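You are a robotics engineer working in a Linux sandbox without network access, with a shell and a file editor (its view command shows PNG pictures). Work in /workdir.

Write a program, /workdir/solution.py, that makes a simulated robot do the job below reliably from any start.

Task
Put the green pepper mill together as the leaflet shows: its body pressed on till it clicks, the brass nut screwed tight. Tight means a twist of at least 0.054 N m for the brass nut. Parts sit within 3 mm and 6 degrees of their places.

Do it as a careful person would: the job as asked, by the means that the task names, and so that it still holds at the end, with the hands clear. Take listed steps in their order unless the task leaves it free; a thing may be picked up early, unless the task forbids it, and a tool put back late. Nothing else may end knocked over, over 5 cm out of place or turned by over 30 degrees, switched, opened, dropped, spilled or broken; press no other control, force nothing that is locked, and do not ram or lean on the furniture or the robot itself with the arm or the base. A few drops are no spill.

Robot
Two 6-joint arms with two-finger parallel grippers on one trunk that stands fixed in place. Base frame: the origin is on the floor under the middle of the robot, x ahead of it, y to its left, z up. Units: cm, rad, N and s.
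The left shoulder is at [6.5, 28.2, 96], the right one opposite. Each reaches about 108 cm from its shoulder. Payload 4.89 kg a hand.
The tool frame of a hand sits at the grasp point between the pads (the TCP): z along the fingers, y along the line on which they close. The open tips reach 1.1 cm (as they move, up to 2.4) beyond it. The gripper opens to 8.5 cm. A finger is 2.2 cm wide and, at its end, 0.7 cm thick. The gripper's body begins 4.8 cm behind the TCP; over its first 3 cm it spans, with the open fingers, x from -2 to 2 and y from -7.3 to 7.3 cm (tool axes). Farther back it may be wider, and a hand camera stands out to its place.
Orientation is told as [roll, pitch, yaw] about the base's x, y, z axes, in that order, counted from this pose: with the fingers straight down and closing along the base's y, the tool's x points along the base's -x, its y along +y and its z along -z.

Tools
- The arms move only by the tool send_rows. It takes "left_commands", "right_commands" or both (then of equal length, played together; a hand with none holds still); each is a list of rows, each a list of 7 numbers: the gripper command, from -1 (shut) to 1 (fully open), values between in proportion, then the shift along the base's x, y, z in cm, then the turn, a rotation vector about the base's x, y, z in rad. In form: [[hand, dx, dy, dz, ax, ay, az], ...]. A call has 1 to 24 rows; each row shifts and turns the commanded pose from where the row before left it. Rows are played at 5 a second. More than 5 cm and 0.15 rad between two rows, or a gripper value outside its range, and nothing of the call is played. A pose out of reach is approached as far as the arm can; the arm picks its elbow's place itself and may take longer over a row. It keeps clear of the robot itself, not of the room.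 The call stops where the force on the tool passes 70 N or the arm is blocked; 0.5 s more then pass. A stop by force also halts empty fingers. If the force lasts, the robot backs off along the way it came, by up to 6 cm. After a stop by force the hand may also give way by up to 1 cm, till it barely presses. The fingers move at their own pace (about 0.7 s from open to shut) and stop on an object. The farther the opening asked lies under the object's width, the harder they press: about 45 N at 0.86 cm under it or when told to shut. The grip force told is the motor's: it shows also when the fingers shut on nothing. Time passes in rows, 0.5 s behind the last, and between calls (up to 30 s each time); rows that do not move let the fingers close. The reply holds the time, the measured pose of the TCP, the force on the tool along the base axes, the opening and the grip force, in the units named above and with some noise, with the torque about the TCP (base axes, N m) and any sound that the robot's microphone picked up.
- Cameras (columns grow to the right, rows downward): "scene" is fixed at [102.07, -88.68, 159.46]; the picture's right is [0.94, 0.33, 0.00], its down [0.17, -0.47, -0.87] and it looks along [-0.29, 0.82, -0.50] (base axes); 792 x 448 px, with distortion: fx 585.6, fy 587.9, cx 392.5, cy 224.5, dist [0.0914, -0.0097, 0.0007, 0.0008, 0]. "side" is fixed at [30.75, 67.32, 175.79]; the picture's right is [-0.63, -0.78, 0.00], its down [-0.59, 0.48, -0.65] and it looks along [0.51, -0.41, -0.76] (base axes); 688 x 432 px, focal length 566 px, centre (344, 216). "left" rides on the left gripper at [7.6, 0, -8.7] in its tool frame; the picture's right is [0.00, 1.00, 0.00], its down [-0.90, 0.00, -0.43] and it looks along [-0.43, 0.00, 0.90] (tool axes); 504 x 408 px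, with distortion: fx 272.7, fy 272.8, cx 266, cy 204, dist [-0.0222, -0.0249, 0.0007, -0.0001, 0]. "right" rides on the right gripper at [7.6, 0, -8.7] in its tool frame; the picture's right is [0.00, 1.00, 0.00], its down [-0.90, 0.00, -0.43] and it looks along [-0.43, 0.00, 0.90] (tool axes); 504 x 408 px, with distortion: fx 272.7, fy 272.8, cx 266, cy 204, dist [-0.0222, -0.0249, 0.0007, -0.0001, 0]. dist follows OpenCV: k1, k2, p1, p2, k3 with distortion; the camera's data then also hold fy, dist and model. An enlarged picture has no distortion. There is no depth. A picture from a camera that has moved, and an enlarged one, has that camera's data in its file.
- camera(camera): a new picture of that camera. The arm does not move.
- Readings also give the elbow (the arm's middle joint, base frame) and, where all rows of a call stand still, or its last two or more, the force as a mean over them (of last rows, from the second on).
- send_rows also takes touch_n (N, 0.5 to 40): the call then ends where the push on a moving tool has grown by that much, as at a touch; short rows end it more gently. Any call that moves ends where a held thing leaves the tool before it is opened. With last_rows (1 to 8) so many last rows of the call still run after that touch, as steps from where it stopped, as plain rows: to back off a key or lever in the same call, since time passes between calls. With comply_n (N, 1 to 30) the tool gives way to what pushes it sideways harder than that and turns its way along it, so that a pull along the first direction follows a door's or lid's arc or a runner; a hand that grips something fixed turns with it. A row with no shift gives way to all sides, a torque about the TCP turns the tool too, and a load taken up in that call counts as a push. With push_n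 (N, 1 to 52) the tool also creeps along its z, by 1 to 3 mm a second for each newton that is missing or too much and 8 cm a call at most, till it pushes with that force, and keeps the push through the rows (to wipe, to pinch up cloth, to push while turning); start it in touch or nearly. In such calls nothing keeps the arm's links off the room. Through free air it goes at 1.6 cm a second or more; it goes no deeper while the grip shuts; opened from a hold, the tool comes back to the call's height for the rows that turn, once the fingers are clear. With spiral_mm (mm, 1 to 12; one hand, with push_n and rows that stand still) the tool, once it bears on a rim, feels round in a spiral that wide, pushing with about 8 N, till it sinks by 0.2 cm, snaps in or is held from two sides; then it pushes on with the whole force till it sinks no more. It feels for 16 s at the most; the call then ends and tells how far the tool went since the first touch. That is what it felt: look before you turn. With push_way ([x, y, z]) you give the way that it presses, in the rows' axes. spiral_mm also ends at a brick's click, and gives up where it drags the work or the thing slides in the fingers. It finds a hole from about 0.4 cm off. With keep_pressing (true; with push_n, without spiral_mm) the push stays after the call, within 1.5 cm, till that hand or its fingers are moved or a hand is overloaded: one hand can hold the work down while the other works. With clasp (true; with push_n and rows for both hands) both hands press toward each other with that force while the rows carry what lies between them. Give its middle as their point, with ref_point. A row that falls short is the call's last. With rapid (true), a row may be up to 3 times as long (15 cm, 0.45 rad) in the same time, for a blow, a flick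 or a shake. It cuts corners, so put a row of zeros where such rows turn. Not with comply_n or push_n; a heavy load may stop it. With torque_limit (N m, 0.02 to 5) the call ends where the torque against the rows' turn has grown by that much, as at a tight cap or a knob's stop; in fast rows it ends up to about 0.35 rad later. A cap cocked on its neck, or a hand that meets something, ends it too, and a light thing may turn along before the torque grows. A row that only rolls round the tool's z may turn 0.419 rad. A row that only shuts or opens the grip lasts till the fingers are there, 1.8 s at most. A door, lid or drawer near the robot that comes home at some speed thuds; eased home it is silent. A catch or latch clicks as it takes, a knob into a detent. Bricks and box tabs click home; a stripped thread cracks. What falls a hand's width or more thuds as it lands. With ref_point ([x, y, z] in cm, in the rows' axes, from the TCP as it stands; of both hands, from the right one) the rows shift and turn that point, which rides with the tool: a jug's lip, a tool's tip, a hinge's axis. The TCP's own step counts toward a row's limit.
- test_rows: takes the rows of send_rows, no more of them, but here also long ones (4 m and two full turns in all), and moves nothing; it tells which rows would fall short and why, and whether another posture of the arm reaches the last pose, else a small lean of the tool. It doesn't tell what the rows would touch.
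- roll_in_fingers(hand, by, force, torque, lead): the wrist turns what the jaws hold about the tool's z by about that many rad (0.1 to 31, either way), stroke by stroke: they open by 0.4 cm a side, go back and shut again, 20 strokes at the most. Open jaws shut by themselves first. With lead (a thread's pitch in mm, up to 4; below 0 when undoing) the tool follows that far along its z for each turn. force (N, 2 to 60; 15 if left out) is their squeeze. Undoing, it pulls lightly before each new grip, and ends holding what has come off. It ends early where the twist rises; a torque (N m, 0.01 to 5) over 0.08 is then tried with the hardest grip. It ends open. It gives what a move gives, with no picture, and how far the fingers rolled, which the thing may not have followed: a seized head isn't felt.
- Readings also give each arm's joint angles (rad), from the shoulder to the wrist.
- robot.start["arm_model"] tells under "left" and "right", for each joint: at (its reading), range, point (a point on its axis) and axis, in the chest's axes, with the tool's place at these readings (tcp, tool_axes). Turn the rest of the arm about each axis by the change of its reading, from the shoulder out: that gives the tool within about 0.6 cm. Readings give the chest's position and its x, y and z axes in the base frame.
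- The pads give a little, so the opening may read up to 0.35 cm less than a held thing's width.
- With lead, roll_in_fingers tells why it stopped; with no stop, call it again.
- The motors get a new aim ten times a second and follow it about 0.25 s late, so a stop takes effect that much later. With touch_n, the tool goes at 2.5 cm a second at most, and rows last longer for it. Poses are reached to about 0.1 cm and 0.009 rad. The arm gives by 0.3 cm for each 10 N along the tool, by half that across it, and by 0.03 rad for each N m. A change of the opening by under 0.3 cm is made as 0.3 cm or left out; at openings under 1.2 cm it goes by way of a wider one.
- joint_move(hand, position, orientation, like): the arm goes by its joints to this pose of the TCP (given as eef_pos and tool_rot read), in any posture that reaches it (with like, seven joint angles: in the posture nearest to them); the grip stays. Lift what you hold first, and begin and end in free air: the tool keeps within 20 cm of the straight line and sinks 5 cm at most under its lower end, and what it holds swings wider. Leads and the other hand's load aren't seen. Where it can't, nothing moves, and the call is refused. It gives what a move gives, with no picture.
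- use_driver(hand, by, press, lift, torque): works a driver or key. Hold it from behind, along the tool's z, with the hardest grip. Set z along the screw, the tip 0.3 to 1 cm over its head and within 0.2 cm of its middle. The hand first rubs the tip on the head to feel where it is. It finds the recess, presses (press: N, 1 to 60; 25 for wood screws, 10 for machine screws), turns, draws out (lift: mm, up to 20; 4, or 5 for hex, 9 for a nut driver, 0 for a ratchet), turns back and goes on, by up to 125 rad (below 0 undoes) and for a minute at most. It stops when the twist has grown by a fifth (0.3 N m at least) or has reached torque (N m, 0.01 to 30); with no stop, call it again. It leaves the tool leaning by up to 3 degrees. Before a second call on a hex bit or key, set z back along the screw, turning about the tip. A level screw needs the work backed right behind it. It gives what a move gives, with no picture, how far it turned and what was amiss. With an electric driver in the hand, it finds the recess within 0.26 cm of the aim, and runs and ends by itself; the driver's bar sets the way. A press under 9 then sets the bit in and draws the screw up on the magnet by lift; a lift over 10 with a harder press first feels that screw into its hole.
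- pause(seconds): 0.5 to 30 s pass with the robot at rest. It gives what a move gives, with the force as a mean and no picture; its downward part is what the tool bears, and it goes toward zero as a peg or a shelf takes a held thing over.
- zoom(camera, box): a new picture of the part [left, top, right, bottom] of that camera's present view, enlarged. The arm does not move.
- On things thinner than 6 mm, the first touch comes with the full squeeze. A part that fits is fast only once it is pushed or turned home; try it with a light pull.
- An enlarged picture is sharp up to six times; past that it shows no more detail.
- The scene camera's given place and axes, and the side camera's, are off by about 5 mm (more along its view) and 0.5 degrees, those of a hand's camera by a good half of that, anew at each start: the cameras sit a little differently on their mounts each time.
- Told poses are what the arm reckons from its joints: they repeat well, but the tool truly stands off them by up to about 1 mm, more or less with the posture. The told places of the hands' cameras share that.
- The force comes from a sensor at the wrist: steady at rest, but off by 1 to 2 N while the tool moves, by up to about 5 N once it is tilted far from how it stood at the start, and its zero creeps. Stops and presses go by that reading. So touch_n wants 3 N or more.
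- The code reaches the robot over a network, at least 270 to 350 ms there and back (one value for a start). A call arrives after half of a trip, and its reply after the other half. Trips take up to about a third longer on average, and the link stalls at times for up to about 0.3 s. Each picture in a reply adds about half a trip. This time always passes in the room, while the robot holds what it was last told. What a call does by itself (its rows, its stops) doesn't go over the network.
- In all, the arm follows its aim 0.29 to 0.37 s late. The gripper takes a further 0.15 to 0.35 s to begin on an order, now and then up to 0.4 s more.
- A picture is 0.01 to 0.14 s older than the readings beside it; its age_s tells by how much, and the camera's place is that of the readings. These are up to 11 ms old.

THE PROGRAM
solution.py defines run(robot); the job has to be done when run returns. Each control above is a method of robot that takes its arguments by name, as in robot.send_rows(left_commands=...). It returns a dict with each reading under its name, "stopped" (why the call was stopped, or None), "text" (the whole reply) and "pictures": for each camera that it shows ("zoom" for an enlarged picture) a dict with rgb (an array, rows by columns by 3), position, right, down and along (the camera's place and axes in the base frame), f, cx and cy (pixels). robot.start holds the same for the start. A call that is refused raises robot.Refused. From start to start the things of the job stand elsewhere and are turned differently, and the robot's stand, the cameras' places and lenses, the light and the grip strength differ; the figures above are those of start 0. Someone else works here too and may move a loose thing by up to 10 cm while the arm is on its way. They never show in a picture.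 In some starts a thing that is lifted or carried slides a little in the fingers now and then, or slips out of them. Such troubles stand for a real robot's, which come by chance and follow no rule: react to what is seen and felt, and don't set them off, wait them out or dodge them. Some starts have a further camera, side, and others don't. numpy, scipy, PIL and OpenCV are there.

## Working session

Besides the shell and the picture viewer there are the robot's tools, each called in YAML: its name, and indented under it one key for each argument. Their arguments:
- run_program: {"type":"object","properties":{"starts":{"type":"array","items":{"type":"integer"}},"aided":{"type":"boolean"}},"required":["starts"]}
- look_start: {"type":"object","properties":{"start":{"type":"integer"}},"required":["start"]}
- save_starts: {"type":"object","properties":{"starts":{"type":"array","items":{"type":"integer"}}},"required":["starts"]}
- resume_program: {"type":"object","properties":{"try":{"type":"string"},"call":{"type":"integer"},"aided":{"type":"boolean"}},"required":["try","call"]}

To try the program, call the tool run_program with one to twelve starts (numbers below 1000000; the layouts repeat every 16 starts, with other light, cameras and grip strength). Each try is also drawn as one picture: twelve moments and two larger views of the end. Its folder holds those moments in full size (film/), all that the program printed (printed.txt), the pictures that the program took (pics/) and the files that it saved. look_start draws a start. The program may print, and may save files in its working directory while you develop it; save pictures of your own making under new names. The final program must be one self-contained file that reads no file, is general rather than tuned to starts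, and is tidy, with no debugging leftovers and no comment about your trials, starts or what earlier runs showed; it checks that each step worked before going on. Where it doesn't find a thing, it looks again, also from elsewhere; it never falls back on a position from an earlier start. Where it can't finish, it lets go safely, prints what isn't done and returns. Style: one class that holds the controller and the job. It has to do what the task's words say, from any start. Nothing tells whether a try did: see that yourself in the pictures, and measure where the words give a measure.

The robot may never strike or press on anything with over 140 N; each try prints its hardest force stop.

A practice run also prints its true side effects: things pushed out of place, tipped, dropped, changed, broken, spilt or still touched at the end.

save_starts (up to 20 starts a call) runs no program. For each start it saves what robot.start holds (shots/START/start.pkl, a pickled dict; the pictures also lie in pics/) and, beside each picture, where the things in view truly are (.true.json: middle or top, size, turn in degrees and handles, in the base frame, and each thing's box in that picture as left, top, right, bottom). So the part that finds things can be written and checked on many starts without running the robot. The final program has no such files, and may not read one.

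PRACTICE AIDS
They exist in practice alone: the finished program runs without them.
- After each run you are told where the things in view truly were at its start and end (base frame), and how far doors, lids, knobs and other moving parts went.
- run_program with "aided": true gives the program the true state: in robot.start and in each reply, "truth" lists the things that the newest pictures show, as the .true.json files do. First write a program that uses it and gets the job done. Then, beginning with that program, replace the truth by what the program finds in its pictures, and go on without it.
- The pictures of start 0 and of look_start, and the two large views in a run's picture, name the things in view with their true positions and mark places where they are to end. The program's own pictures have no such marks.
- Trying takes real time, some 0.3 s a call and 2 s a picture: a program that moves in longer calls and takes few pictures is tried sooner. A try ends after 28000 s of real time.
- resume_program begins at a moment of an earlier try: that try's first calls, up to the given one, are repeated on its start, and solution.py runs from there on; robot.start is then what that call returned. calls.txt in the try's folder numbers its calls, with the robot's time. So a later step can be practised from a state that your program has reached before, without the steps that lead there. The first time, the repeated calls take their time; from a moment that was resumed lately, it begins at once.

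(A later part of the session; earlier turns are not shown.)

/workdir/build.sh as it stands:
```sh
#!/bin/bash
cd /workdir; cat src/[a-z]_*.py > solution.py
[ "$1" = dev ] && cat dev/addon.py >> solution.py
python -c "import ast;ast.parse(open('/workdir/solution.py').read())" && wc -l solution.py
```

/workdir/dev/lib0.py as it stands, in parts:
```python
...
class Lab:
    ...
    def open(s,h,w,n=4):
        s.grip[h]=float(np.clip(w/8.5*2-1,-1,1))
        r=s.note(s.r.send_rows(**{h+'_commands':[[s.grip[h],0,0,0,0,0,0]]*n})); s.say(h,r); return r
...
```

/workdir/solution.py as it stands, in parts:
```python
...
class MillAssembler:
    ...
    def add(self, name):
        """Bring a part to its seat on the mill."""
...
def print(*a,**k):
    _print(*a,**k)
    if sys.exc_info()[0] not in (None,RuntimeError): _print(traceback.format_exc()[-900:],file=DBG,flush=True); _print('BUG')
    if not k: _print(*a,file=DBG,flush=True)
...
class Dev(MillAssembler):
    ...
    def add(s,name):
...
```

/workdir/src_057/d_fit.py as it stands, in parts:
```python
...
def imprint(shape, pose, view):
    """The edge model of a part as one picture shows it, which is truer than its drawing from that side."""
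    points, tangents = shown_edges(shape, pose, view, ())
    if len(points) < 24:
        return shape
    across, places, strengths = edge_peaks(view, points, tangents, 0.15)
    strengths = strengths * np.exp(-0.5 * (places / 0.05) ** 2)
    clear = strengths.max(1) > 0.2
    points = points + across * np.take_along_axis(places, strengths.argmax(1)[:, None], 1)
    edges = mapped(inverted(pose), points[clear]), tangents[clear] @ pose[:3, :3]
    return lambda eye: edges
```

```bash
cd /workdir; for s in 173 174; do echo "=== $s"; grep -n -A60 "== add nut" runs/060_start$s/dbg.txt | cut -c1-200; done
```

```text
=== 173
149:[335|647] == add nut
150-[335|647] pick nut left tilt 118 world 62 [66.52  3.76 92.73]
151-    blind track True [0.71 0.42 0.71]
152-    blind track True [0.75 0.5  0.82]
153-    blind track True [0.64 0.39 0.64]
154-    opening 2.21 34.5
155-    hold #131 [0.63 0.87 0.92] SLID [0.11 0.01 0.05] 0.2 err[-0.14  0.01 -0.09] lean 180/0
156-    carry  32 rows; from [66.59  3.8  96.48] z [6. 6. 6. 6. 7. 7. 7. 7.]
157-    hold #132 [0.88 0.88 0.88]  [-0. -0. -0.] 0.1 err[-0.07  0.02 -0.07] lean 89/91
158-    hold #133 [0.86 0.87 0.89]  [-0.   -0.01 -0.  ] 0.1 err[-0.07  0.01 -0.09] lean 89/91
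159-   [357|697] lowered, short -0.04 [0.3, 0.5, -0.6] [70.68 10.57 91.03]
160-    blind track True [0.73 0.54 0.74]
161-[360|700] pick nut right tilt 62 world 27 [72.65  8.89 92.78]
162-    blind track True [0.75 0.44 0.76]
163-    blind track True [0.68 0.4  0.62]
164-    blind track True [0.63 0.48 0.67]
165-    opening 2.11 26.1
166-    hold #139 [0.92 0.92 0.92]  [-0.  0.  0.] 0.0 err[-0.17 -0.01  0.07] lean 89/90
167-      heard : thud
168-      stopped send_rows stopped in row 19 (right hand): the held thing left the tool; the commanded pose is now the measured one
169-      heard : thud
170-    SLIP nut [69.68  6.37 93.88] lean 7 edge 62.5 1.68 0.1
171-Trouble: the nut slipped out of the fingers.
172-[393|772] identify foot True #145+1 [0.45 0.45] err[ 0.02 -0.07 -0.08] lean 0/0
173-[393|772] identify nut False #146+0 [] true [69.8, 10.0, 1.1]
174-    PROPPED nut #153 0.36 [86.98 27.62 91.23] err[17.18 17.62 90.13] lean 102/90 12s
175-    PROPPED nut #154 0.31 [87.92 37.75 92.78] err[18.12 27.75 91.68] lean 102/90 14s
176-[412|820] identify nut False #151+4 [0.42 0.36 0.35] true [69.8, 10.0, 1.1]
177-Trouble: the nut can't be seen.
178-[425|856] identify foot True #160+1 [0.48 0.48] err[-0.08 -0.08 -0.04] lean 0/0
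179-    PROPPED nut #163 0.36 [87.04 27.5  91.15] err[17.24 17.5  90.05] lean 102/90 11s
180-    PROPPED nut #164 0.30 [90.52 37.15 93.59] err[20.72 27.15 92.49] lean 136/90 14s
181-[433|881] identify nut False #161+4 [0.36 0.36 0.35] true [69.8, 10.0, 1.1]
182-[444|914] identify nut False #170+0 [] true [69.8, 10.0, 1.1]
183-Trouble: the nut can't be seen.
184-[457|941] identify foot True #175+1 [0.46 0.46] err[ 0.04 -0.1  -0.07] lean 0/0
185-[457|941] identify nut False #176+0 [] true [69.8, 10.0, 1.1]
186-    PROPPED nut #183 0.30 [86.77 26.45 93.2 ] err[16.97 16.45 92.1 ] lean 78/90 12s
187-    PROPPED nut #184 0.30 [88.16 37.26 91.12] err[18.36 27.26 90.02] lean 102/90 13s
188-[476|989] identify nut False #181+4 [0.34 0.3  0.3 ] true [69.8, 10.0, 1.1]
189-Trouble: the nut can't be seen.
190-[489|1025] identify foot True #190+1 [0.47 0.47] err[-0.08 -0.08 -0.05] lean 0/0
191-    PROPPED nut #193 0.37 [86.73 27.87 91.46] err[16.93 17.87 90.36] lean 102/90 13s
192-    PROPPED nut #194 0.44 [90.51 37.14 93.68] err[20.71 27.14 92.58] lean 140/90 14s
193-[497|1051] identify nut False #191+4 [0.44 0.42 0.41] true [69.8, 10.0, 1.1]
194-[508|1083] identify nut False #200+0 [] true [69.8, 10.0, 1.1]
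195-Trouble: the nut can't be seen.
196-Not done: put on the nut, tighten the nut.
197-[508|1083] == clear_hands
=== 174
159:[357|686] == add nut
160-[357|686] pick nut left tilt 140 world 40 [77.33 10.66 92.93]
161-    blind track True [0.71 0.46 0.71]
162-    blind track True [0.72 0.4  0.76]
163-    blind track False [0.53 0.33 0.16]
164-Trouble: the nut isn't where it was.
165-[380|746] identify foot True #135+1 [0.52 0.51] err[ 0.09 -0.16  0.09] lean 0/0
166-[382|746] identify nut True #136+2 [0.69 0.69 0.42] err[ 0.06 -0.33  0.21] lean 0/0
167-    track foot #138 [0.46 0.47] err[ 0.   -0.02  0.12] lean 0/0
168-    track foot #139 [0.45 0.44] err[ 0.01 -0.03  0.03] lean 0/0
169-[387|760] pick nut left tilt 20 world 20 [72.17 15.02 93.24]
170-    track nut #140 [0.74 0.5  0.74] err[-0.05 -0.04  0.24] lean 0/0
171-    track nut #141 [0.69 0.41 0.74] err[ 0.05 -0.08  0.02] lean 0/0
172-    track nut #142 [0.68 0.4  0.79] err[ 0.07 -0.08 -0.04] lean 0/0
173-      stopped send_rows stopped in row 3 (left hand): the held thing left the tool; the commanded pose is now the measured one
174-    SLIP nut [72.29 15.34 94.13] lean 0 edge 67.25 1.59 0.1
175-Trouble: the nut slipped out of the fingers.
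176-[414|809] identify foot True #149+1 [0.46 0.46] err[ 0.06 -0.05  0.04] lean 0/0
177-[417|815] identify nut True #150+2 [0.63 0.62 0.59] err[ 0.03 -0.04 -0.06] lean 180/180
178-[417|815] pick nut right tilt 118 world 62 [69.27 17.56 92.59]
179-    track nut #152 [0.59 0.47 0.59] err[ 0.37  0.02 -0.13] lean 180/180
180-    track nut #153 [0.66 0.58 0.75] err[ 0.08 -0.12  0.07] lean 180/180
181-    track nut #154 [0.69 0.6  0.73] err[ 0.08 -0.11  0.07] lean 180/180
182-    opening 2.2 25.2
183-    hold #156 [0.96 0.96 0.96]  [0. 0. 0.] 0.0 err[ 0.06 -0.14  0.08] lean 180/180
184-    carry  31 rows; from [69.32 17.56 96.81] z [7. 7. 7. 7. 7. 7. 7. 7.]
185-    hold #157 [0.89 0.9  0.9 ]  [0.   0.01 0.  ] 0.0 err[ 0.12 -0.21 -0.01] lean 89/89
186-    hold #158 [0.94 0.94 0.94]  [-0. -0. -0.] 0.0 err[ 0.07 -0.24 -0.01] lean 89/89
187-   [439|882] lowered, short -0.18 [-0.7, -0.1, 2.8] [ 74.5  -14.55  91.2 ]
188-    track nut #159 [0.38 0.34 0.38] err[-0.53 -0.17  0.1 ] lean 89/90
189-[442|885] pick nut right tilt 90 world 75 [ 73.05 -13.83  92.33]
190-    track nut #160 [0.78 0.71 0.78] err[-0.04 -0.21  0.05] lean 89/90
191-    track nut #161 [0.72 0.53 0.69] err[ 0.15 -0.14  0.05] lean 89/90
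192-    track nut #162 [0.72 0.52  nan] err[ 0.15 -0.14  0.04] lean 89/90
193-    opening 1.57 26.1
194-    FINDHOLD #165 [0.76 0.79 0.77 0.78 0.77 0.81 0.11 0.1  0.5  0.54 0.34 0.37 0.19 0.04 0.39 0.17 0.23 0.41 0.78] [-0.04  0.02 -0.02] 0.1 err[ 0.18 -0.14  0.08] lean 89/89
195-    hold #166 [0.76 0.79 0.77 0.78 0.77 0.81 0.11 0.1  0.5  0.54 0.34 0.37 0.19 0.04 0.39 0.17 0.23 0.41 0.78]  [-0.04  0.02 -0.02] 0.1 err[ 0.18 -0.14  0.08] lean 89/89
196-      stopped send_rows stopped in row 21 (right hand): the held thing left the tool; the commanded pose is now the measured one
197-    SLIP nut [ 75.03 -14.94  95.44] lean 99 edge 67.25 1.13 0.1
198-Trouble: the nut slipped out of the fingers.
199-[474|951] identify foot True #172+1 [0.51 0.51] err[ 0.09 -0.15  0.13] lean 0/0
200-[474|951] identify nut False #173+0 [] true [113.1, -3.3, 91.1]
201-    PROPPED nut #180 0.54 [93.36 37.87 93.15] err[-19.74  41.17   2.05] lean 138/90 12s
202-[491|990] identify nut True #178+3 [0.54 0.47 0.44] err[-19.74  41.17   2.05] lean 138/90
203-Trouble: no hand can get at the nut.
204-[503|1029] identify foot True #186+1 [0.47 0.47] err[ 0.08 -0.06  0.04] lean 0/0
205-    PROPPED nut #190 0.41 [93.63 37.72 93.12] err[-19.47  41.02   2.02] lean 131/90 2s
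206-    PROPPED nut #191 0.54 [93.25 37.74 93.  ] err[-19.85  41.04   1.9 ] lean 137/90 11s
207-[513|1049] identify nut True #187+5 [0.54 0.52 0.47] err[-19.85  41.04   1.9 ] lean 137/90
208-Trouble: no hand can get at the nut.
209-Not done: put on the nut, tighten the nut.
210-[513|1049] == clear_hands
```

```bash
cd /workdir && for s in 164 175; do echo "=== $s"; grep -n -A50 "== add nut" runs/060_start$s/dbg.txt | cut -c1-200; done
```

```text
=== 164
120:[263|524] == add nut
121-[263|524] pick nut left tilt 118 world 62 [71.59  5.08 92.8 ]
122-    blind track True [0.76 0.46 0.75]
123-    blind track True [0.72 0.5  0.71]
124-    blind track True [0.62 0.44 0.67]
125-    opening 2.16 20.6
126-    hold #98 [0.71 0.71 0.69]  [0. 0. 0.] 0.1 err[0.   0.05 0.2 ] lean 180/0
127-    carry  27 rows; from [71.62  5.02 96.78] z [7. 7. 7. 7. 7. 7. 7.]
128-    hold #99 [0.69 0.7  0.74]  [-0.  0. -0.] 0.1 err[0.09 0.02 0.24] lean 89/91
129-    hold #100 [0.73 0.74 0.73]  [ 0.01 -0.    0.  ] 0.1 err[ 0.03 -0.    0.21] lean 89/91
130-   [285|577] lowered, short 0.05 [-0.2, -0.2, 1.7] [83.75  3.05 91.16]
131-    blind track True [0.76 0.53 0.77]
132-[288|581] pick nut left tilt 90 world 1 [83.03  2.16 92.8 ]
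133-    blind track True [0.83 0.5  0.82]
134-    blind track True [0.81 0.52 0.87]
135-    blind track True [0.79 0.53 0.81]
136-    opening 1.56 21.2
137-    hold #106 [0.86 0.85 0.87]  [-0.  0. -0.] 0.0 err[0.03 0.04 0.17] lean 89/91
138-    carry FALLBACK 32 rows; from [83.02  2.21 96.88] z [7. 7. 7. 7. 7. 7. 7. 7.]
139-    hold #107 [0.87 0.85 0.87]  [-0.  0. -0.] 0.0 err[0.   0.12 0.13] lean 89/90
140-    hold #108 [0.87 0.87 0.87]  [ 0. -0.  0.] 0.0 err[0.04 0.06 0.21] lean 89/91
141-   [310|634] lowered, short 0.07 [0.3, -0.7, 1.1] [76.32 12.68 91.16]
142-    blind track True [0.42 0.42 0.42]
143-[313|637] pick nut left tilt 62 world 27 [74.69 14.76 92.97]
144-    blind track True [0.38 0.35 0.37]
145-    blind track True [0.36 0.35 0.4 ]
146-    blind track False [0.31 0.29 0.17]
147-Trouble: the nut isn't where it was.
148-[335|679] identify foot True #118+1 [0.4 0.4] err[0.18 0.26 0.04] lean 0/0
149-[339|686] identify nut True #119+3 [0.66 0.64 0.63] err[ 0.07  0.2  -0.01] lean 89/90
150-[339|686] pick nut left tilt 90 world 1 [77.3  14.35 92.86]
151-    track nut #122 [0.67 0.58 0.68] err[0.01 0.05 0.03] lean 89/90
152-    track nut #123 [0.71 0.54 0.81] err[0.01 0.05 0.04] lean 89/90
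153-    track nut #124 [0.73 0.58 0.82] err[0.   0.04 0.04] lean 89/90
154-    opening 1.61 20.4
155-    hold #126 [0.94 0.94 0.93]  [-0. -0. -0.] 0.0 err[0.03 0.05 0.09] lean 89/90
156-    carry  19 rows; from [77.23 14.21 96.88] z [7. 7. 7. 7. 7.]
157-    hold #127 [0.92 0.92 0.93]  [-0. -0. -0.] 0.0 err[-0.01  0.01  0.12] lean 89/90
158-    hold #128 [0.94 0.84 0.95]  [0. 0. 0.] 0.0 err[0.01 0.04 0.03] lean 89/90
159-   [360|738] lowered, short -0.02 [0.4, -0.6, 1.2] [76.32 14.07 91.16]
160-    track nut #129 [0.83 0.71 0.83] err[-0.02  0.11  0.1 ] lean 89/90
161-[363|741] pick nut left tilt 62 world 27 [74.38 12.21 93.02]
162-    track nut #130 [0.74 0.51 0.75] err[0.05 0.1  0.13] lean 89/90
163-    track nut #131 [0.71 0.54 0.64] err[0.04 0.11 0.15] lean 89/90
164-    track nut #132 [0.73 0.5  0.78] err[0.04 0.11 0.15] lean 89/90
165-    opening 2.11 18.0
166-    hold #134 [0.88 0.87 0.87]  [-0.  0. -0.] 0.0 err[0.03 0.09 0.19] lean 89/90
167-    carry  27 rows; from [74.42 12.23 96.99] z [7. 7. 7. 7. 7. 7. 7.]
168-    hold #135 [0.85 0.86 0.87]  [-0.    0.01  0.  ] 0.0 err[0.01 0.03 0.23] lean 0/1
169-    hold #136 [0.86 0.86 0.86]  [0. 0. 0.] 0.1 err[0.06 0.04 0.17] lean 0/1
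170-   [384|780] lowered, short 0.09 [-2.3, -1.4, 3.4] [75.75 13.5  90.09]
=== 175
139:[314|572] == add nut
140-[314|572] pick nut right tilt 140 world 40 [ 69.69 -18.45  92.96]
141-    blind track True [0.79 0.46 0.79]
142-    blind track True [0.75 0.37 0.77]
143-    blind track True [0.77 0.38 0.81]
144-      stopped send_rows stopped in row 3 (right hand): the held thing left the tool; the commanded pose is now the measured one
145-    SLIP nut [ 70.76 -18.    95.76] lean 180 edge 57.5 1.68 0.0
146-Trouble: the nut slipped out of the fingers.
147-[342|630] identify foot True #127+1 [0.45 0.45] err[-0.24  0.01  0.22] lean 0/0
148-[344|635] identify nut True #128+1 [0.76 0.75 0.5 ] err[-0.29 -0.03  0.13] lean 0/0
149-    track foot #129 [0.45 0.45] err[-0.02  0.01  0.17] lean 0/0
150-    track foot #130 [0.41 0.46] err[-0.05  0.    0.23] lean 0/0
151-[349|647] pick nut left tilt 40 world 40 [ 69.6  -11.12  93.07]
152-    track nut #131 [0.76 0.48 0.76] err[ 0.04 -0.16  0.19] lean 0/0
153-    track nut #132 [0.75 0.42 0.8 ] err[-0.06 -0.11  0.24] lean 0/0
154-    track nut #133 [0.76 0.35 0.8 ] err[-0.04 -0.11  0.22] lean 0/0
155-    opening 2.16 25.0
156-    hold #135 [0.93 0.93 0.92]  [-0. -0. -0.] 0.0 err[-0.05 -0.07  0.28] lean 0/0
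157-    carry  18 rows; from [ 69.81 -11.17  97.12] z [ 7. 13. 18. 24. 24.]
158-    SEES own nut True #136 [0.58] vis 0.66
159-    hold #137 [0.88 0.89 0.88]  [0. 0. 0.] 0.0 err[-0.06 -0.04  0.21] lean 0/0
160-    hold #138 [0.89 0.89 0.89]  [-0.   -0.01  0.  ] 0.0 err[-0.  -0.   0.2] lean 0/1
161-   [370|679] lowered, short 0.02 [-1.7, 1.0, 1.0] [ 77.65  -9.   108.23]
162-   [373|683] seated nut True #139 [0.8] err[-0.05  0.    0.23] lean 0/0
163-[373|683] == tighten
164-    track foot #140 [0.43 0.43] err[-0.16 -0.03  0.16] lean 0/0
165-    track foot #141 [0.39 0.42] err[-0.05 -0.05  0.13] lean 0/0
166-    nut [0.73 0.74] [-0.17  0.05 18.11] err[-0.22 -0.01  0.24] lean 0/0
167-      rolled  18.326 strokes: 7 [77.72, -9.04, 110.87]
168-      rolled  15.708 strokes: 6 [77.71, -8.98, 110.73]
169-      rolled  3.508 strokes: 4 stoppe [77.72, -9.0, 110.69]
170-      stopped roll_in_fingers the twist at the wrist rose to the torque asked for
171-    twist 0.0 [-0.04, 0.02, -0.02]
172-    twist -0.06 [0.06, -0.04, 0.04]
173-    twist -0.06 [-0.02, -0.04, 0.09]
174-    twist 0.34650000000000003 [-0.01, -0.13, -0.01]
175-    nut [0.78 0.74] [-0.18  0.03 17.62] err[-0.23 -0.02  0.24] lean 0/0
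176-[403|895] == clear_hands
```

```bash
cd /workdir; grep -h "track ring" runs/059_start*/dbg.txt runs/060_start*/dbg.txt | cut -c1-120 | head -70; grep -h "seated nut\|    nut \[" runs/059_start*/dbg.txt runs/060_start*/dbg.txt | cut -c1-140
```

```text
    track ring #69 [0.77 0.54 0.77] err[ 0.02 -0.02  0.06] lean 90/90
    track ring #70 [0.74 0.55 0.76] err[-0.02  0.03  0.14] lean 90/90
    track ring #71 [0.76 0.6  0.82] err[-0.02  0.03  0.15] lean 90/90
    track ring #69 [0.13 0.12 0.13] err[ 5.27 -3.26  0.03] lean 180/180
    track ring #88 [0.16 0.08 0.2 ] err[  7.27 -59.46   0.88] lean 51/180
    track ring #103 [0.69 0.54 0.68] err[ 0.05 -0.1  -0.  ] lean 180/180
    track ring #104 [0.69 0.51 0.69] err[ 0.06 -0.1  -0.01] lean 180/180
    track ring #105 [0.69 0.49 0.72] err[ 0.06 -0.1  -0.02] lean 180/180
    track ring #110 [0.65 0.51 0.65] err[ 0.08 -0.21 -0.01] lean 90/90
    track ring #113 [0.6 0.5 0.6] err[ 0.04 -0.16  0.01] lean 90/90
    track ring #114 [0.68 0.51 0.78] err[ 0.02 -0.14 -0.03] lean 90/90
    track ring #115 [0.69 0.54 0.81] err[ 0.03 -0.15 -0.03] lean 90/90
    track ring #62 [0.69 0.49 0.69] err[-0.25  0.09  0.15] lean 180/179 (old)
    track ring #63 [0.68 0.48 0.7 ] err[-0.21  0.11  0.11] lean 180/179 (old)
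    track ring #64 [0.65 0.45 0.66] err[-0.23  0.11  0.13] lean 180/179 (old)
    track ring #69 [0.66 0.47 0.65] err[-0.15 -0.03  0.18] lean 90/90
    track ring #72 [0.61 0.44 0.61] err[-0.16  0.16  0.18] lean 90/90
    track ring #73 [0.67 0.49 0.74] err[-0.18  0.21  0.09] lean 90/90
    track ring #74 [0.71 0.55 0.8 ] err[-0.18  0.21  0.08] lean 90/90
    track ring #65 [0.79 0.8  0.79] err[ 0.01 -0.07  0.17] lean 90/90
    track ring #66 [0.57 0.55 0.62] err[ 0.06 -0.09  0.12] lean 90/90
    track ring #67 [0.61 0.62 0.82] err[ 0.07 -0.09  0.12] lean 90/90
    track ring #72 [0.79 0.76 0.8 ] err[ 0.   -0.09  0.04] lean 0/0
    track ring #75 [0.91 0.53 0.91] err[ 0.04 -0.07  0.08] lean 0/0
    track ring #76 [0.9  0.55 0.9 ] err[ 0.08 -0.07  0.02] lean 0/0
    track ring #77 [0.87 0.55 0.81] err[ 0.07 -0.07  0.03] lean 0/0
    track ring #95 [0.91 0.53 0.91] err[ 0.01 -0.04  0.1 ] lean 0/0
    track ring #96 [0.84 0.49 0.87] err[ 0.05 -0.01  0.04] lean 0/0
    track ring #97 [0.75 0.47 0.83] err[ 0.03 -0.04  0.08] lean 0/0
    track ring #84 [0.68 0.5  0.67] err[-0.08 -0.09  0.  ] lean 180/180
    track ring #85 [0.71 0.57 0.76] err[-0.1  -0.09  0.01] lean 180/180
    track ring #86 [0.65 0.56 0.65] err[-0.12 -0.1   0.04] lean 180/180
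    track ring #91 [0.8 0.7 0.8] err[-0.14  0.03  0.11] lean 90/90
    track ring #94 [0.69 0.45 0.69] err[-0.27 -0.02  0.09] lean 90/90
    track ring #95 [0.69 0.48 0.75] err[-0.22 -0.04  0.02] lean 90/90
    track ring #96 [0.62 0.49 0.74] err[-0.22 -0.03  0.02] lean 90/90
    track ring #42 [0.85 0.45 0.85] err[0.05 0.11 0.05] lean 0/0
    track ring #43 [0.86 0.47 0.88] err[ 0.02  0.15 -0.01] lean 0/0
    track ring #44 [0.85 0.49 0.87] err[0.02 0.13 0.  ] lean 0/0
    track ring #41 [0.87 0.5  0.88] err[-0.08 -0.08 -0.03] lean 0/0
    track ring #42 [0.89 0.52 0.91] err[-0.11 -0.07 -0.07] lean 0/0
    track ring #43 [0.83 0.51 0.83] err[-0.1  -0.07 -0.06] lean 0/0
    track ring #41 [0.9  0.48 0.9 ] err[ 0.07 -0.23  0.05] lean 0/0
    track ring #42 [0.89 0.51 0.9 ] err[ 0.07 -0.19  0.01] lean 0/0
    track ring #43 [0.76 0.47 0.86] err[ 0.07 -0.24  0.06] lean 0/0
    track ring #33 [0.92 0.53 0.92] err[-0.25  0.03  0.15] lean 0/0
    track ring #34 [0.9  0.55 0.91] err[-0.18  0.08  0.05] lean 0/0
    track ring #35 [0.86 0.54 0.81] err[-0.19  0.08  0.06] lean 0/0
   [459|883] seated nut True #172 [0.71] err[-0.04  0.04  0.14] lean 0/0
    nut [0.73 0.72] [ 0.06 -0.02 18.  ] err[0.03 0.03 0.13] lean 0/0
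    nut [0.77 0.75] [ 0.05  0.03 17.53] err[0.02 0.08 0.15] lean 0/0
   [485|921] seated nut True #186 [0.75] err[ 0.04 -0.07 -0.02] lean 0/0
    nut [0.77 0.77] [-0.08  0.06 18.09] err[-0.06 -0.04  0.08] lean 0/0
    nut [0.77 0.75] [-0.08  0.03 17.61] err[-0.07 -0.07  0.1 ] lean 0/0
   [468|933] seated nut True #170 [0.79] err[-0.14  0.1   0.19] lean 0/0
    nut [0.72 0.7 ] [-0.12  0.11 18.04] err[-0.12  0.11  0.3 ] lean 0/0
    nut [0.79 0.75] [-0.08  0.09 17.54] err[-0.17  0.09  0.3 ] lean 0/0
   [594|1158] seated nut True #225 [0.84] err[-0.02 -0.04 -0.01] lean 0/0
    nut [0.76 0.74] [ 0.07 -0.19 17.97] err[ 0.03 -0.13  0.15] lean 0/0
    nut [0.79 0.77] [-0.04 -0.19 17.58] err[ 0.02 -0.13  0.25] lean 0/0
   [417|831] seated nut True #148 [0.75] err[0.03 0.1  0.23] lean 0/0
    nut [0.72 0.7 ] [-0.14  0.05 17.92] err[-0.09  0.16  0.14] lean 0/0
    nut [0.76 0.73] [-0.11  0.07 17.42] err[-0.06  0.18  0.14] lean 0/0
   [373|683] seated nut True #139 [0.8] err[-0.05  0.    0.23] lean 0/0
    nut [0.73 0.74] [-0.17  0.05 18.11] err[-0.22 -0.01  0.24] lean 0/0
    nut [0.78 0.74] [-0.18  0.03 17.62] err[-0.23 -0.02  0.24] lean 0/0
```

```bash
cd /workdir && python - <<'E'
p='src/d_fit.py'; s=open(p).read()
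s=s.replace("    return lambda eye: edges\n","    return (lambda eye: edges) if clear.sum() >= 12 else shape\n")
open(p,'w').write(s)
E
./build.sh && awk 'length>120{print FILENAME": "FNR}' solution.py; python - <<'E'
import ast,re,collections
s=open('/workdir/solution.py').read(); t=ast.parse(s)
names=set()
for n in ast.walk(t):
    if isinstance(n,(ast.FunctionDef,ast.ClassDef)): names.add(n.name)
for n in t.body:
    if isinstance(n,ast.Assign):
        for x in ast.walk(n):
            if isinstance(x,ast.Name) and isinstance(x.ctx,ast.Store): names.add(x.id)
print([n for n in names if len(re.findall(r'\b'+n+r'\b',s))<2])
print([w for w in ('open(','truth','pickle','trial ','start 0','debug') if w in s])
E
python -m pyflakes solution.py 2>&1 | head; rm -rf src_061; cp -r src src_061
```

```text
2020 solution.py
['__init__']
[]
python3.13: No module named pyflakes
```

run_program:
  starts: [236,237,238,239,240,241,242,243,244,245,246,247]

```text
start 236: the program ran to its end; ended at 795 s after 339 calls; force stops 0; side effects: none; picture: runs/061_start236/film.png
truly, at the start (base frame, cm): mill foot middle [81.8, 9.9, 91.3], turned -166.0 degrees; mill shaft middle [89.0, 0.4, 99.7], turned -81.0 degrees; grinding ring middle [77.9, -1.7, 90.9], turned 16.0 degrees; mill spring middle [76.8, -6.9, 91.2], turned 176.0 degrees; shaft guide middle [72.2, 12.0, 91.3], turned 12.0 degrees; green mill top middle [76.9, 24.4, 92.2], turned 68.0 degrees; green mill body middle [89.7, 22.4, 95.6], turned -94.0 degrees; brass nut middle [86.5, -8.3, 90.8], turned -61.0 degrees; dish cloth middle [81.7, -23.2, 90.1], its own corners [[69.6, -10.8, 90.3], [69.1, -34.5, 90.1], [93.0, -35.1, 90.1], [93.5, -11.4, 90.1]], 100% lying open
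truly, at the end (base frame, cm): mill foot middle [73.5, 4.5, 91.3], turned -166.0 degrees; mill shaft middle [73.5, 4.5, 99.6], turned -61.0 degrees; grinding ring middle [73.5, 4.5, 92.5], turned -31.0 degrees; mill spring middle [73.6, 4.5, 94.4], turned -171.0 degrees; shaft guide middle [73.5, 4.5, 102.9], turned 23.0 degrees; green mill top middle [73.6, 4.4, 105.3], turned 28.0 degrees; green mill body middle [73.5, 4.5, 97.2], turned -82.0 degrees; brass nut middle [73.5, 4.5, 108.3], turned -47.0 degrees
truly, parts that move: kitchen scale tare button slides from 0 (shut) to 2 (open) mm: -0 at the start, -0 to -0 on the way, -0 at the end; kettle switch turns from 0 (shut) to 14 (open) degrees: 0 at the start, 0 to 0 on the way, 0 at the end; salt mill nut turns from 0 (shut) to 180 (open) degrees: 0 at the start, 0 to 0 on the way, 0 at the end; salt mill head turns from 0 (shut) to 360 (open) degrees: 0 at the start, 0 to 0 on the way, 0 at the end

start 237: the program ran to its end; ended at 889 s after 368 calls; force stops 0; side effects: none; picture: runs/061_start237/film.png
truly, at the start (base frame, cm): mill foot middle [81.6, 1.9, 91.3], turned 61.0 degrees; mill shaft middle [85.2, -11.8, 99.7], turned -90.0 degrees; grinding ring middle [75.4, -14.4, 90.9], turned 110.0 degrees; mill spring middle [67.5, 7.6, 91.2], turned 136.0 degrees; shaft guide middle [68.8, 13.7, 91.3], turned 69.0 degrees; green mill top middle [71.7, -5.2, 92.2], turned 33.0 degrees; green mill body middle [79.4, 14.1, 92.7], turned -53.0 degrees; brass nut middle [68.3, 3.0, 90.8], turned -119.0 degrees; leaflet middle [76.9, 44.3, 103.3], turned -90.0 degrees
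truly, at the end (base frame, cm): mill foot middle [68.5, -12.9, 91.3], turned 61.0 degrees; mill shaft middle [68.5, -12.9, 99.6], turned -74.0 degrees; grinding ring middle [68.5, -12.8, 92.5], turned 111.0 degrees; mill spring middle [68.5, -12.9, 94.4], turned 164.0 degrees; shaft guide middle [68.5, -12.9, 102.9], turned 55.0 degrees; green mill top middle [68.5, -12.9, 105.3], turned 108.0 degrees; green mill body middle [68.5, -12.9, 97.2], turned -180.0 degrees; brass nut middle [68.5, -12.9, 108.3], turned -130.0 degrees
truly, parts that move: salt mill head turns from 0 (shut) to 360 (open) degrees: 0 at the start, 0 to 0 on the way, 0 at the end; salt mill nut turns from 0 (shut) to 180 (open) degrees: 0 at the start, 0 to 0 on the way, 0 at the end; kettle switch turns from 0 (shut) to 14 (open) degrees: 0 at the start, 0 to 0 on the way, 0 at the end; kitchen scale tare button slides from 0 (shut) to 2 (open) mm: -0 at the start, -0 to -0 on the way, -0 at the end
Trouble: the body isn't where it was.

start 238: the program ran to its end; ended at 863 s after 363 calls; force stops 0; side effects: none; picture: runs/061_start238/film.png
truly, at the start (base frame, cm): mill foot middle [85.7, 5.9, 91.3], turned -87.0 degrees; mill shaft middle [86.0, -5.0, 99.7], turned -64.0 degrees; grinding ring middle [73.5, -10.5, 90.9], turned 54.0 degrees; mill spring middle [79.5, -14.3, 91.2], turned 60.0 degrees; shaft guide middle [74.6, 2.0, 91.3], turned -92.0 degrees; green mill top middle [76.1, 16.8, 92.2], turned -19.0 degrees; green mill body middle [85.1, 16.5, 92.7], turned 83.0 degrees; brass nut middle [78.8, 10.5, 90.8], turned 86.0 degrees; leaflet middle [81.0, 44.6, 103.3], turned -94.0 degrees
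truly, at the end (base frame, cm): mill foot middle [72.4, -4.2, 91.3], turned -87.0 degrees; mill shaft middle [72.5, -4.2, 99.6], turned -56.0 degrees; grinding ring middle [72.4, -4.1, 92.5], turned 10.0 degrees; mill spring middle [72.5, -4.1, 94.4], turned 74.0 degrees; shaft guide middle [72.4, -4.1, 102.9], turned -79.0 degrees; green mill top middle [72.5, -4.1, 105.3], turned -146.0 degrees; green mill body middle [72.4, -4.2, 97.2], turned -177.0 degrees; brass nut middle [72.5, -4.1, 108.3], turned 88.0 degrees
truly, parts that move: salt mill head turns from 0 (shut) to 360 (open) degrees: 0 at the start, 0 to 0 on the way, 0 at the end; salt mill nut turns from 0 (shut) to 180 (open) degrees: 0 at the start, 0 to 0 on the way, 0 at the end; kitchen scale tare button slides from 0 (shut) to 2 (open) mm: -0 at the start, -0 to -0 on the way, -0 at the end

start 239: the program ran to its end; ended at 724 s after 305 calls; force stops 0; side effects: none; picture: runs/061_start239/film.png
truly, at the start (base frame, cm): mill foot middle [77.7, -9.1, 91.3], turned -4.0 degrees; mill shaft middle [79.8, -17.5, 99.7], turned -90.0 degrees; grinding ring middle [68.9, -26.8, 90.9], turned 148.0 degrees; mill spring middle [69.3, -2.4, 91.2], turned -173.0 degrees; shaft guide middle [62.4, -14.7, 91.3], turned -97.0 degrees; green mill top middle [68.7, 7.4, 92.2], turned 8.0 degrees; green mill body middle [78.1, 6.9, 92.7], turned -175.0 degrees; brass nut middle [71.1, -18.0, 90.8], turned 110.0 degrees; dish cloth middle [71.7, -43.2, 90.1], its own corners [[59.6, -30.8, 90.3], [59.1, -54.5, 90.1], [83.0, -55.1, 90.1], [83.5, -31.4, 90.1]], 100% lying open; leaflet middle [71.1, 33.1, 103.3], turned -90.0 degrees; shaft rack middle [79.8, -17.5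, 90.9], turned -90.0 degrees
truly, at the end (base frame, cm): mill foot middle [77.7, -9.1, 91.3], turned -4.0 degrees; mill shaft middle [77.7, -9.0, 99.6], turned -79.0 degrees; grinding ring middle [77.7, -9.1, 92.5], turned 149.0 degrees; mill spring middle [77.8, -9.0, 94.4], turned 170.0 degrees; shaft guide middle [77.7, -9.0, 102.9], turned -97.0 degrees; green mill top middle [77.7, -9.0, 105.3], turned 11.0 degrees; green mill body middle [77.7, -9.1, 97.2], turned -138.0 degrees; brass nut middle [77.7, -9.0, 108.3], turned 108.0 degrees; leaflet middle [71.1, 33.1, 103.3], turned -90.0 degrees
truly, parts that move: salt mill nut turns from 0 (shut) to 180 (open) degrees: 0 at the start, 0 to 0 on the way, 0 at the end; salt mill head turns from 0 (shut) to 360 (open) degrees: 0 at the start, 0 to 0 on the way, 0 at the end; kitchen scale tare button slides from 0 (shut) to 2 (open) mm: -0 at the start, -0 to -0 on the way, -0 at the end

start 240: the program ran to its end; ended at 758 s after 324 calls; force stops 0; side effects: none; picture: runs/061_start240/film.png
truly, at the start (base frame, cm): mill foot middle [82.5, 7.3, 91.3], turned -104.0 degrees; mill shaft middle [90.5, -10.0, 99.7], turned -90.0 degrees; grinding ring middle [87.2, 19.5, 90.9], turned -161.0 degrees; mill spring middle [81.2, -18.9, 91.2], turned -92.0 degrees; shaft guide middle [71.6, 19.5, 91.3], turned 53.0 degrees; green mill top middle [72.6, 3.8, 92.2], turned 130.0 degrees; green mill body middle [78.8, -9.2, 92.7], turned 110.0 degrees; brass nut middle [83.5, 0.8, 90.8], turned 7.0 degrees; leaflet middle [82.2, 46.9, 103.3], turned -89.0 degrees
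truly, at the end (base frame, cm): mill foot middle [73.8, 12.1, 91.3], turned -89.0 degrees; mill shaft middle [73.8, 12.1, 99.6], turned -72.0 degrees; grinding ring middle [73.8, 12.1, 92.5], turned 125.0 degrees; mill spring middle [73.7, 12.1, 94.4], turned -179.0 degrees; shaft guide middle [73.8, 12.2, 102.9], turned 71.0 degrees; green mill top middle [73.8, 12.2, 105.3], turned 108.0 degrees; green mill body middle [73.8, 12.1, 97.2], turned -144.0 degrees; brass nut middle [73.8, 12.1, 108.3], turned -17.0 degrees
truly, parts that move: salt mill head turns from 0 (shut) to 360 (open) degrees: 0 at the start, 0 to 0 on the way, 0 at the end; salt mill nut turns from 0 (shut) to 180 (open) degrees: 0 at the start, 0 to 0 on the way, 0 at the end; kitchen scale tare button slides from 0 (shut) to 2 (open) mm: -0 at the start, -0 to -0 on the way, -0 at the end; kettle switch turns from 0 (shut) to 14 (open) degrees: 0 at the start, 0 to 0 on the way, 0 at the end

start 241: the program ran to its end; ended at 761 s after 310 calls; force stops 0; side effects: none; picture: runs/061_start241/film.png
truly, at the start (base frame, cm): mill foot middle [71.3, 0.0, 91.3], turned -156.0 degrees; mill shaft middle [75.5, -10.0, 99.7], turned -90.0 degrees; grinding ring middle [73.6, -17.8, 90.9], turned -76.0 degrees; mill spring middle [64.6, -3.7, 91.2], turned -131.0 degrees; shaft guide middle [61.8, -9.8, 91.3], turned 154.0 degrees; green mill top middle [72.0, 11.0, 92.2], turned -32.0 degrees; green mill body middle [56.5, 17.5, 92.7], turned -53.0 degrees; brass nut middle [60.1, -16.7, 90.8], turned -128.0 degrees; dish cloth middle [66.7, -33.2, 90.1], its own corners [[54.6, -20.8, 90.3], [54.1, -44.5, 90.1], [78.0, -45.1, 90.1], [78.5, -21.4, 90.1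]], 100% lying open; leaflet middle [65.2, 46.9, 103.3], turned -88.0 degrees; shaft rack middle [75.5, -10.0, 90.9], turned -90.0 degrees
truly, at the end (base frame, cm): mill foot middle [71.2, 0.0, 91.3], turned -156.0 degrees; mill shaft middle [71.3, 0.0, 99.6], turned -76.0 degrees; grinding ring middle [71.2, -0.1, 92.5], turned -85.0 degrees; mill spring middle [71.4, 0.0, 94.4], turned -149.0 degrees; shaft guide middle [71.2, 0.0, 102.9], turned 158.0 degrees; green mill top middle [71.2, 0.0, 105.3], turned 16.0 degrees; green mill body middle [71.2, 0.0, 97.2], turned 177.0 degrees; brass nut middle [71.3, 0.0, 108.3], turned -112.0 degrees; leaflet middle [65.2, 46.9, 103.3], turned -88.0 degrees; dish cloth middle [66.7, -33.2, 90.1], its own corners [[54.6, -20.8, 90.3], [54.1, -44.5, 90.1], [78.0, -45.1, 90.1], [78.5, -21.4, 90.1]], 100% lying open
truly, parts that move: salt mill nut turns from 0 (shut) to 180 (open) degrees: 0 at the start, 0 to 0 on the way, 0 at the end; salt mill head turns from 0 (shut) to 360 (open) degrees: 0 at the start, 0 to 0 on the way, 0 at the end; kitchen scale tare button slides from 0 (shut) to 2 (open) mm: -0 at the start, -0 to -0 on the way, -0 at the end; kettle switch turns from 0 (shut) to 14 (open) degrees: 0 at the start, 0 to 0 on the way, 0 at the end

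start 242: the program ran to its end; ended at 773 s after 327 calls; force stops 0; side effects: none; picture: runs/061_start242/film.png
truly, at the start (base frame, cm): mill foot middle [81.8, 5.8, 91.3], turned -6.0 degrees; mill shaft middle [85.5, -5.0, 99.7], turned -90.0 degrees; grinding ring middle [65.0, 17.0, 90.9], turned 167.0 degrees; mill spring middle [75.0, -0.5, 91.2], turned 56.0 degrees; shaft guide middle [68.1, -4.2, 91.3], turned -24.0 degrees; green mill top middle [74.2, 15.2, 92.2], turned -161.0 degrees; green mill body middle [67.1, 5.8, 92.7], turned 168.0 degrees; brass nut middle [84.5, 23.0, 90.8], turned -151.0 degrees; leaflet middle [75.3, 50.7, 103.3], turned -87.0 degrees
truly, at the end (base frame, cm): mill foot middle [69.9, 22.6, 91.3], turned -36.0 degrees; mill shaft middle [69.9, 22.7, 99.6], turned -69.0 degrees; grinding ring middle [69.9, 22.6, 92.5], turned 160.0 degrees; shaft guide middle [69.9, 22.7, 102.9], turned 20.0 degrees; green mill top middle [69.9, 22.7, 105.3], turned -160.0 degrees; green mill body middle [69.9, 22.6, 97.2], turned -116.0 degrees; brass nut middle [69.9, 22.7, 108.3], turned -174.0 degrees
truly, parts that move: salt mill head turns from 0 (shut) to 360 (open) degrees: 0 at the start, 0 to 0 on the way, 0 at the end; salt mill nut turns from 0 (shut) to 180 (open) degrees: 0 at the start, 0 to 0 on the way, 0 at the end; kitchen scale tare button slides from 0 (shut) to 2 (open) mm: -0 at the start, -0 to -0 on the way, -0 at the end; kettle switch turns from 0 (shut) to 14 (open) degrees: 0 at the start, 0 to 0 on the way, 0 at the end

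start 243: the program ran to its end; ended at 854 s after 359 calls; force stops 0; side effects: none; picture: runs/061_start243/film.png
truly, at the start (base frame, cm): mill foot middle [78.2, -2.5, 91.3], turned 174.0 degrees; mill shaft middle [71.8, -11.9, 99.7], turned -98.0 degrees; grinding ring middle [70.0, -22.2, 90.9], turned 29.0 degrees; mill spring middle [71.8, -5.4, 91.2], turned 11.0 degrees; shaft guide middle [79.5, -10.3, 91.3], turned 3.0 degrees; green mill top middle [69.2, 11.4, 92.2], turned 39.0 degrees; green mill body middle [79.9, 10.8, 92.7], turned -49.0 degrees; brass nut middle [67.6, 2.9, 90.8], turned 62.0 degrees; leaflet middle [76.5, 40.6, 103.3], turned -92.0 degrees
truly, at the end (base frame, cm): mill foot middle [67.9, -2.5, 91.3], turned -126.0 degrees; mill shaft middle [67.9, -2.5, 99.6], turned -99.0 degrees; grinding ring middle [67.9, -2.6, 92.5], turned 44.0 degrees; mill spring middle [67.8, -2.6, 94.4], turned 29.0 degrees; shaft guide middle [67.9, -2.5, 102.9], turned -17.0 degrees; green mill top middle [67.9, -2.5, 105.3], turned 81.0 degrees; green mill body middle [67.9, -2.5, 97.2], turned -152.0 degrees; brass nut middle [67.9, -2.5, 108.3], turned 99.0 degrees
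truly, parts that move: salt mill nut turns from 0 (shut) to 180 (open) degrees: 0 at the start, 0 to 0 on the way, 0 at the end; salt mill head turns from 0 (shut) to 360 (open) degrees: 0 at the start, 0 to 0 on the way, 0 at the end; kitchen scale tare button slides from 0 (shut) to 2 (open) mm: -0 at the start, -0 to -0 on the way, -0 at the end; kettle switch turns from 0 (shut) to 14 (open) degrees: 0 at the start, 0 to 0 on the way, 0 at the end
Trouble: the guide isn't where it was.

start 244: the program ran to its end; ended at 838 s after 356 calls; force stops 0; side effects: none; picture: runs/061_start244/film.png
truly, at the start (base frame, cm): mill foot middle [82.7, 0.9, 91.3], turned 141.0 degrees; mill shaft middle [82.0, -15.8, 99.7], turned -126.0 degrees; grinding ring middle [80.2, -7.2, 90.9], turned 165.0 degrees; mill spring middle [83.5, 8.2, 91.2], turned -85.0 degrees; shaft guide middle [70.9, 17.3, 91.3], turned 174.0 degrees; green mill top middle [72.0, -12.0, 92.2], turned -112.0 degrees; green mill body middle [84.6, 15.1, 92.7], turned -169.0 degrees; brass nut middle [73.1, 4.2, 90.8], turned -156.0 degrees; shaft rack middle [81.9, -15.8, 90.9], turned -126.0 degrees; leaflet middle [83.0, 44.0, 103.3], turned -90.0 degrees; dish cloth middle [81.7, -33.2, 90.1], its own corners [[69.6, -20.8, 90.3], [69.1, -44.5, 90.1], [93.0, -45.1, 90.1], [93.5, -21.4, 90.1]], 100% lying open
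truly, at the end (base frame, cm): mill foot middle [73.9, -2.6, 91.3], turned 83.0 degrees; mill shaft middle [73.8, -2.6, 99.6], turned -116.0 degrees; grinding ring middle [73.9, -2.6, 92.5], turned 31.0 degrees; mill spring middle [73.9, -2.5, 94.4], turned -151.0 degrees; shaft guide middle [73.9, -2.6, 102.9], turned 151.0 degrees; green mill top middle [73.9, -2.6, 105.3], turned -114.0 degrees; green mill body middle [73.9, -2.6, 97.2], turned 140.0 degrees; brass nut middle [73.8, -2.6, 108.3], turned -123.0 degrees
truly, parts that move: salt mill head turns from 0 (shut) to 360 (open) degrees: 0 at the start, 0 to 0 on the way, 0 at the end; salt mill nut turns from 0 (shut) to 180 (open) degrees: 0 at the start, 0 to 0 on the way, 0 at the end; kitchen scale tare button slides from 0 (shut) to 2 (open) mm: -0 at the start, -0 to -0 on the way, -0 at the end
Trouble: the foot isn't where it was.

start 245: the program ran to its end; ended at 852 s after 368 calls; force stops 0; side effects: none; picture: runs/061_start245/film.png
truly, at the start (base frame, cm): mill foot middle [71.5, -4.8, 91.3], turned 35.0 degrees; mill shaft middle [72.2, -25.5, 99.7], turned -103.0 degrees; grinding ring middle [73.2, -16.5, 90.9], turned -54.0 degrees; mill spring middle [62.6, -2.3, 91.2], turned 59.0 degrees; shaft guide middle [62.4, -18.2, 91.3], turned 137.0 degrees; green mill top middle [57.0, -3.1, 92.2], turned -80.0 degrees; green mill body middle [71.9, 6.0, 95.6], turned -101.0 degrees; brass nut middle [61.8, -25.2, 90.8], turned 106.0 degrees; leaflet middle [66.2, 32.8, 103.3], turned -89.0 degrees; salt mill nut middle [93.0, 29.0, 108.4], turned to 0.0 degrees (shut 0.0, open 180.0); salt mill head middle [93.0, 29.0, 105.2], turned to 0.0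 degrees (shut 0.0, open 360.0); salt mill middle [93.0, 29.0, 96.3], turned -90.0 degrees
truly, at the end (base frame, cm): mill foot middle [71.5, -4.8, 91.3], turned 35.0 degrees; mill shaft middle [71.5, -4.8, 99.6], turned -61.0 degrees; grinding ring middle [71.5, -4.7, 92.5], turned -68.0 degrees; mill spring middle [71.5, -4.8, 94.4], turned -23.0 degrees; shaft guide middle [71.5, -4.8, 102.9], turned 140.0 degrees; green mill top middle [71.5, -4.8, 105.3], turned -60.0 degrees; green mill body middle [71.5, -4.8, 97.2], turned -103.0 degrees; brass nut middle [71.5, -4.8, 108.3], turned 137.0 degrees; leaflet middle [66.2, 32.8, 103.3], turned -89.0 degrees
truly, parts that move: salt mill nut turns from 0 (shut) to 180 (open) degrees: 0 at the start, 0 to 0 on the way, 0 at the end; salt mill head turns from 0 (shut) to 360 (open) degrees: 0 at the start, 0 to 0 on the way, 0 at the end; kitchen scale tare button slides from 0 (shut) to 2 (open) mm: -0 at the start, -0 to -0 on the way, -0 at the end; kettle switch turns from 0 (shut) to 14 (open) degrees: 0 at the start, 0 to 0 on the way, 0 at the end
Trouble: the spring isn't where it was.

start 246: the program ran to its end; ended at 833 s after 358 calls; force stops 0; side effects: none; picture: runs/061_start246/film.png
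truly, at the start (base frame, cm): mill foot middle [72.0, 0.1, 91.3], turned 135.0 degrees; mill shaft middle [80.1, -12.1, 99.7], turned -83.0 degrees; grinding ring middle [68.9, -13.5, 90.9], turned -106.0 degrees; mill spring middle [65.0, 3.1, 91.2], turned -152.0 degrees; shaft guide middle [63.2, -7.1, 91.3], turned 58.0 degrees; green mill top middle [69.9, 9.9, 92.2], turned -93.0 degrees; green mill body middle [77.8, 14.2, 92.7], turned 89.0 degrees; brass nut middle [63.1, 16.4, 90.8], turned -13.0 degrees; dish cloth middle [71.7, -33.2, 90.1], its own corners [[59.6, -20.8, 90.3], [59.1, -44.5, 90.1], [83.0, -45.1, 90.1], [83.5, -21.4, 90.1]], 100% lying open; leaflet middle [73.0, 44.0, 103.3], turned -90.0 degrees; shaft rack middle [80.1, -12.1, 90.9], turned -83.0 degrees
truly, at the end (base frame, cm): mill foot middle [72.0, 0.1, 91.3], turned 135.0 degrees; mill shaft middle [72.1, 0.1, 99.6], turned -71.0 degrees; grinding ring middle [72.1, 0.1, 92.5], turned -107.0 degrees; mill spring middle [72.1, 0.0, 94.4], turned 161.0 degrees; shaft guide middle [72.0, 0.1, 102.9], turned 44.0 degrees; green mill top middle [72.1, 0.1, 105.3], turned -70.0 degrees; green mill body middle [72.0, 0.1, 97.2], turned 164.0 degrees; brass nut middle [72.1, 0.1, 108.3], turned -53.0 degrees
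truly, parts that move: salt mill nut turns from 0 (shut) to 180 (open) degrees: 0 at the start, 0 to 0 on the way, 0 at the end; salt mill head turns from 0 (shut) to 360 (open) degrees: 0 at the start, 0 to 0 on the way, 0 at the end; kitchen scale tare button slides from 0 (shut) to 2 (open) mm: -0 at the start, -0 to -0 on the way, -0 at the end; kettle switch turns from 0 (shut) to 14 (open) degrees: 0 at the start, 0 to 0 on the way, 0 at the end
Trouble: the spring isn't where it was.

start 247: the program ran to its end; ended at 776 s after 380 calls; force stops 0; side effects: gm nut on the floor; picture: runs/061_start247/film.png
truly, at the start (base frame, cm): mill foot middle [76.4, 5.6, 91.3], turned -88.0 degrees; mill shaft middle [78.6, -4.8, 99.7], turned -103.0 degrees; grinding ring middle [70.1, -6.2, 90.9], turned -165.0 degrees; mill spring middle [71.2, -1.2, 91.2], turned -157.0 degrees; shaft guide middle [63.6, 0.4, 91.3], turned 133.0 degrees; green mill top middle [70.6, 16.2, 92.2], turned 166.0 degrees; green mill body middle [80.0, 14.0, 95.6], turned -90.0 degrees; brass nut middle [65.2, -18.6, 90.8], turned 117.0 degrees; leaflet middle [71.0, 44.6, 103.3], turned -86.0 degrees; dish cloth middle [71.7, -33.2, 90.1], its own corners [[59.6, -20.8, 90.3], [59.1, -44.5, 90.1], [83.0, -45.1, 90.1], [83.5, -21.4, 90.1]], 100% lying open; shaft rack middle [78.6, -4.8, 90.9], turned -103.0 degrees
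truly, at the end (base frame, cm): mill foot middle [78.1, -14.6, 91.3], turned -43.0 degrees; mill shaft middle [78.1, -14.6, 99.6], turned -121.0 degrees; grinding ring middle [78.2, -14.6, 92.5], turned -163.0 degrees; mill spring middle [78.0, -14.6, 94.4], turned -138.0 degrees; shaft guide middle [78.2, -14.6, 102.9], turned 117.0 degrees; green mill top middle [78.1, -14.6, 105.3], turned 142.0 degrees; green mill body middle [78.1, -14.6, 97.2], turned -120.0 degrees; brass nut middle [64.2, 77.6, 1.1], turned 7.0 degrees; leaflet middle [71.0, 44.6, 103.3], turned -86.0 degrees
truly, parts that move: salt mill nut turns from 0 (shut) to 180 (open) degrees: 0 at the start, 0 to 0 on the way, 0 at the end; salt mill head turns from 0 (shut) to 360 (open) degrees: 0 at the start, 0 to 0 on the way, 0 at the end; kettle switch turns from 0 (shut) to 14 (open) degrees: 0 at the start, 0 to 0 on the way, 0 at the end; kitchen scale tare button slides from 0 (shut) to 2 (open) mm: -0 at the start, -0 to -0 on the way, -0 at the end; kettle lid turns from 0 (shut) to 82 (open) degrees: -0 at the start, -0 to -0 on the way, -0 at the end
Trouble: the nut slipped out of the fingers.
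Trouble: the nut can't be seen.
Trouble: the nut can't be seen.
Trouble: the nut can't be seen.
Trouble: the nut can't be seen.
Not done: put on the nut, tighten the nut.
```

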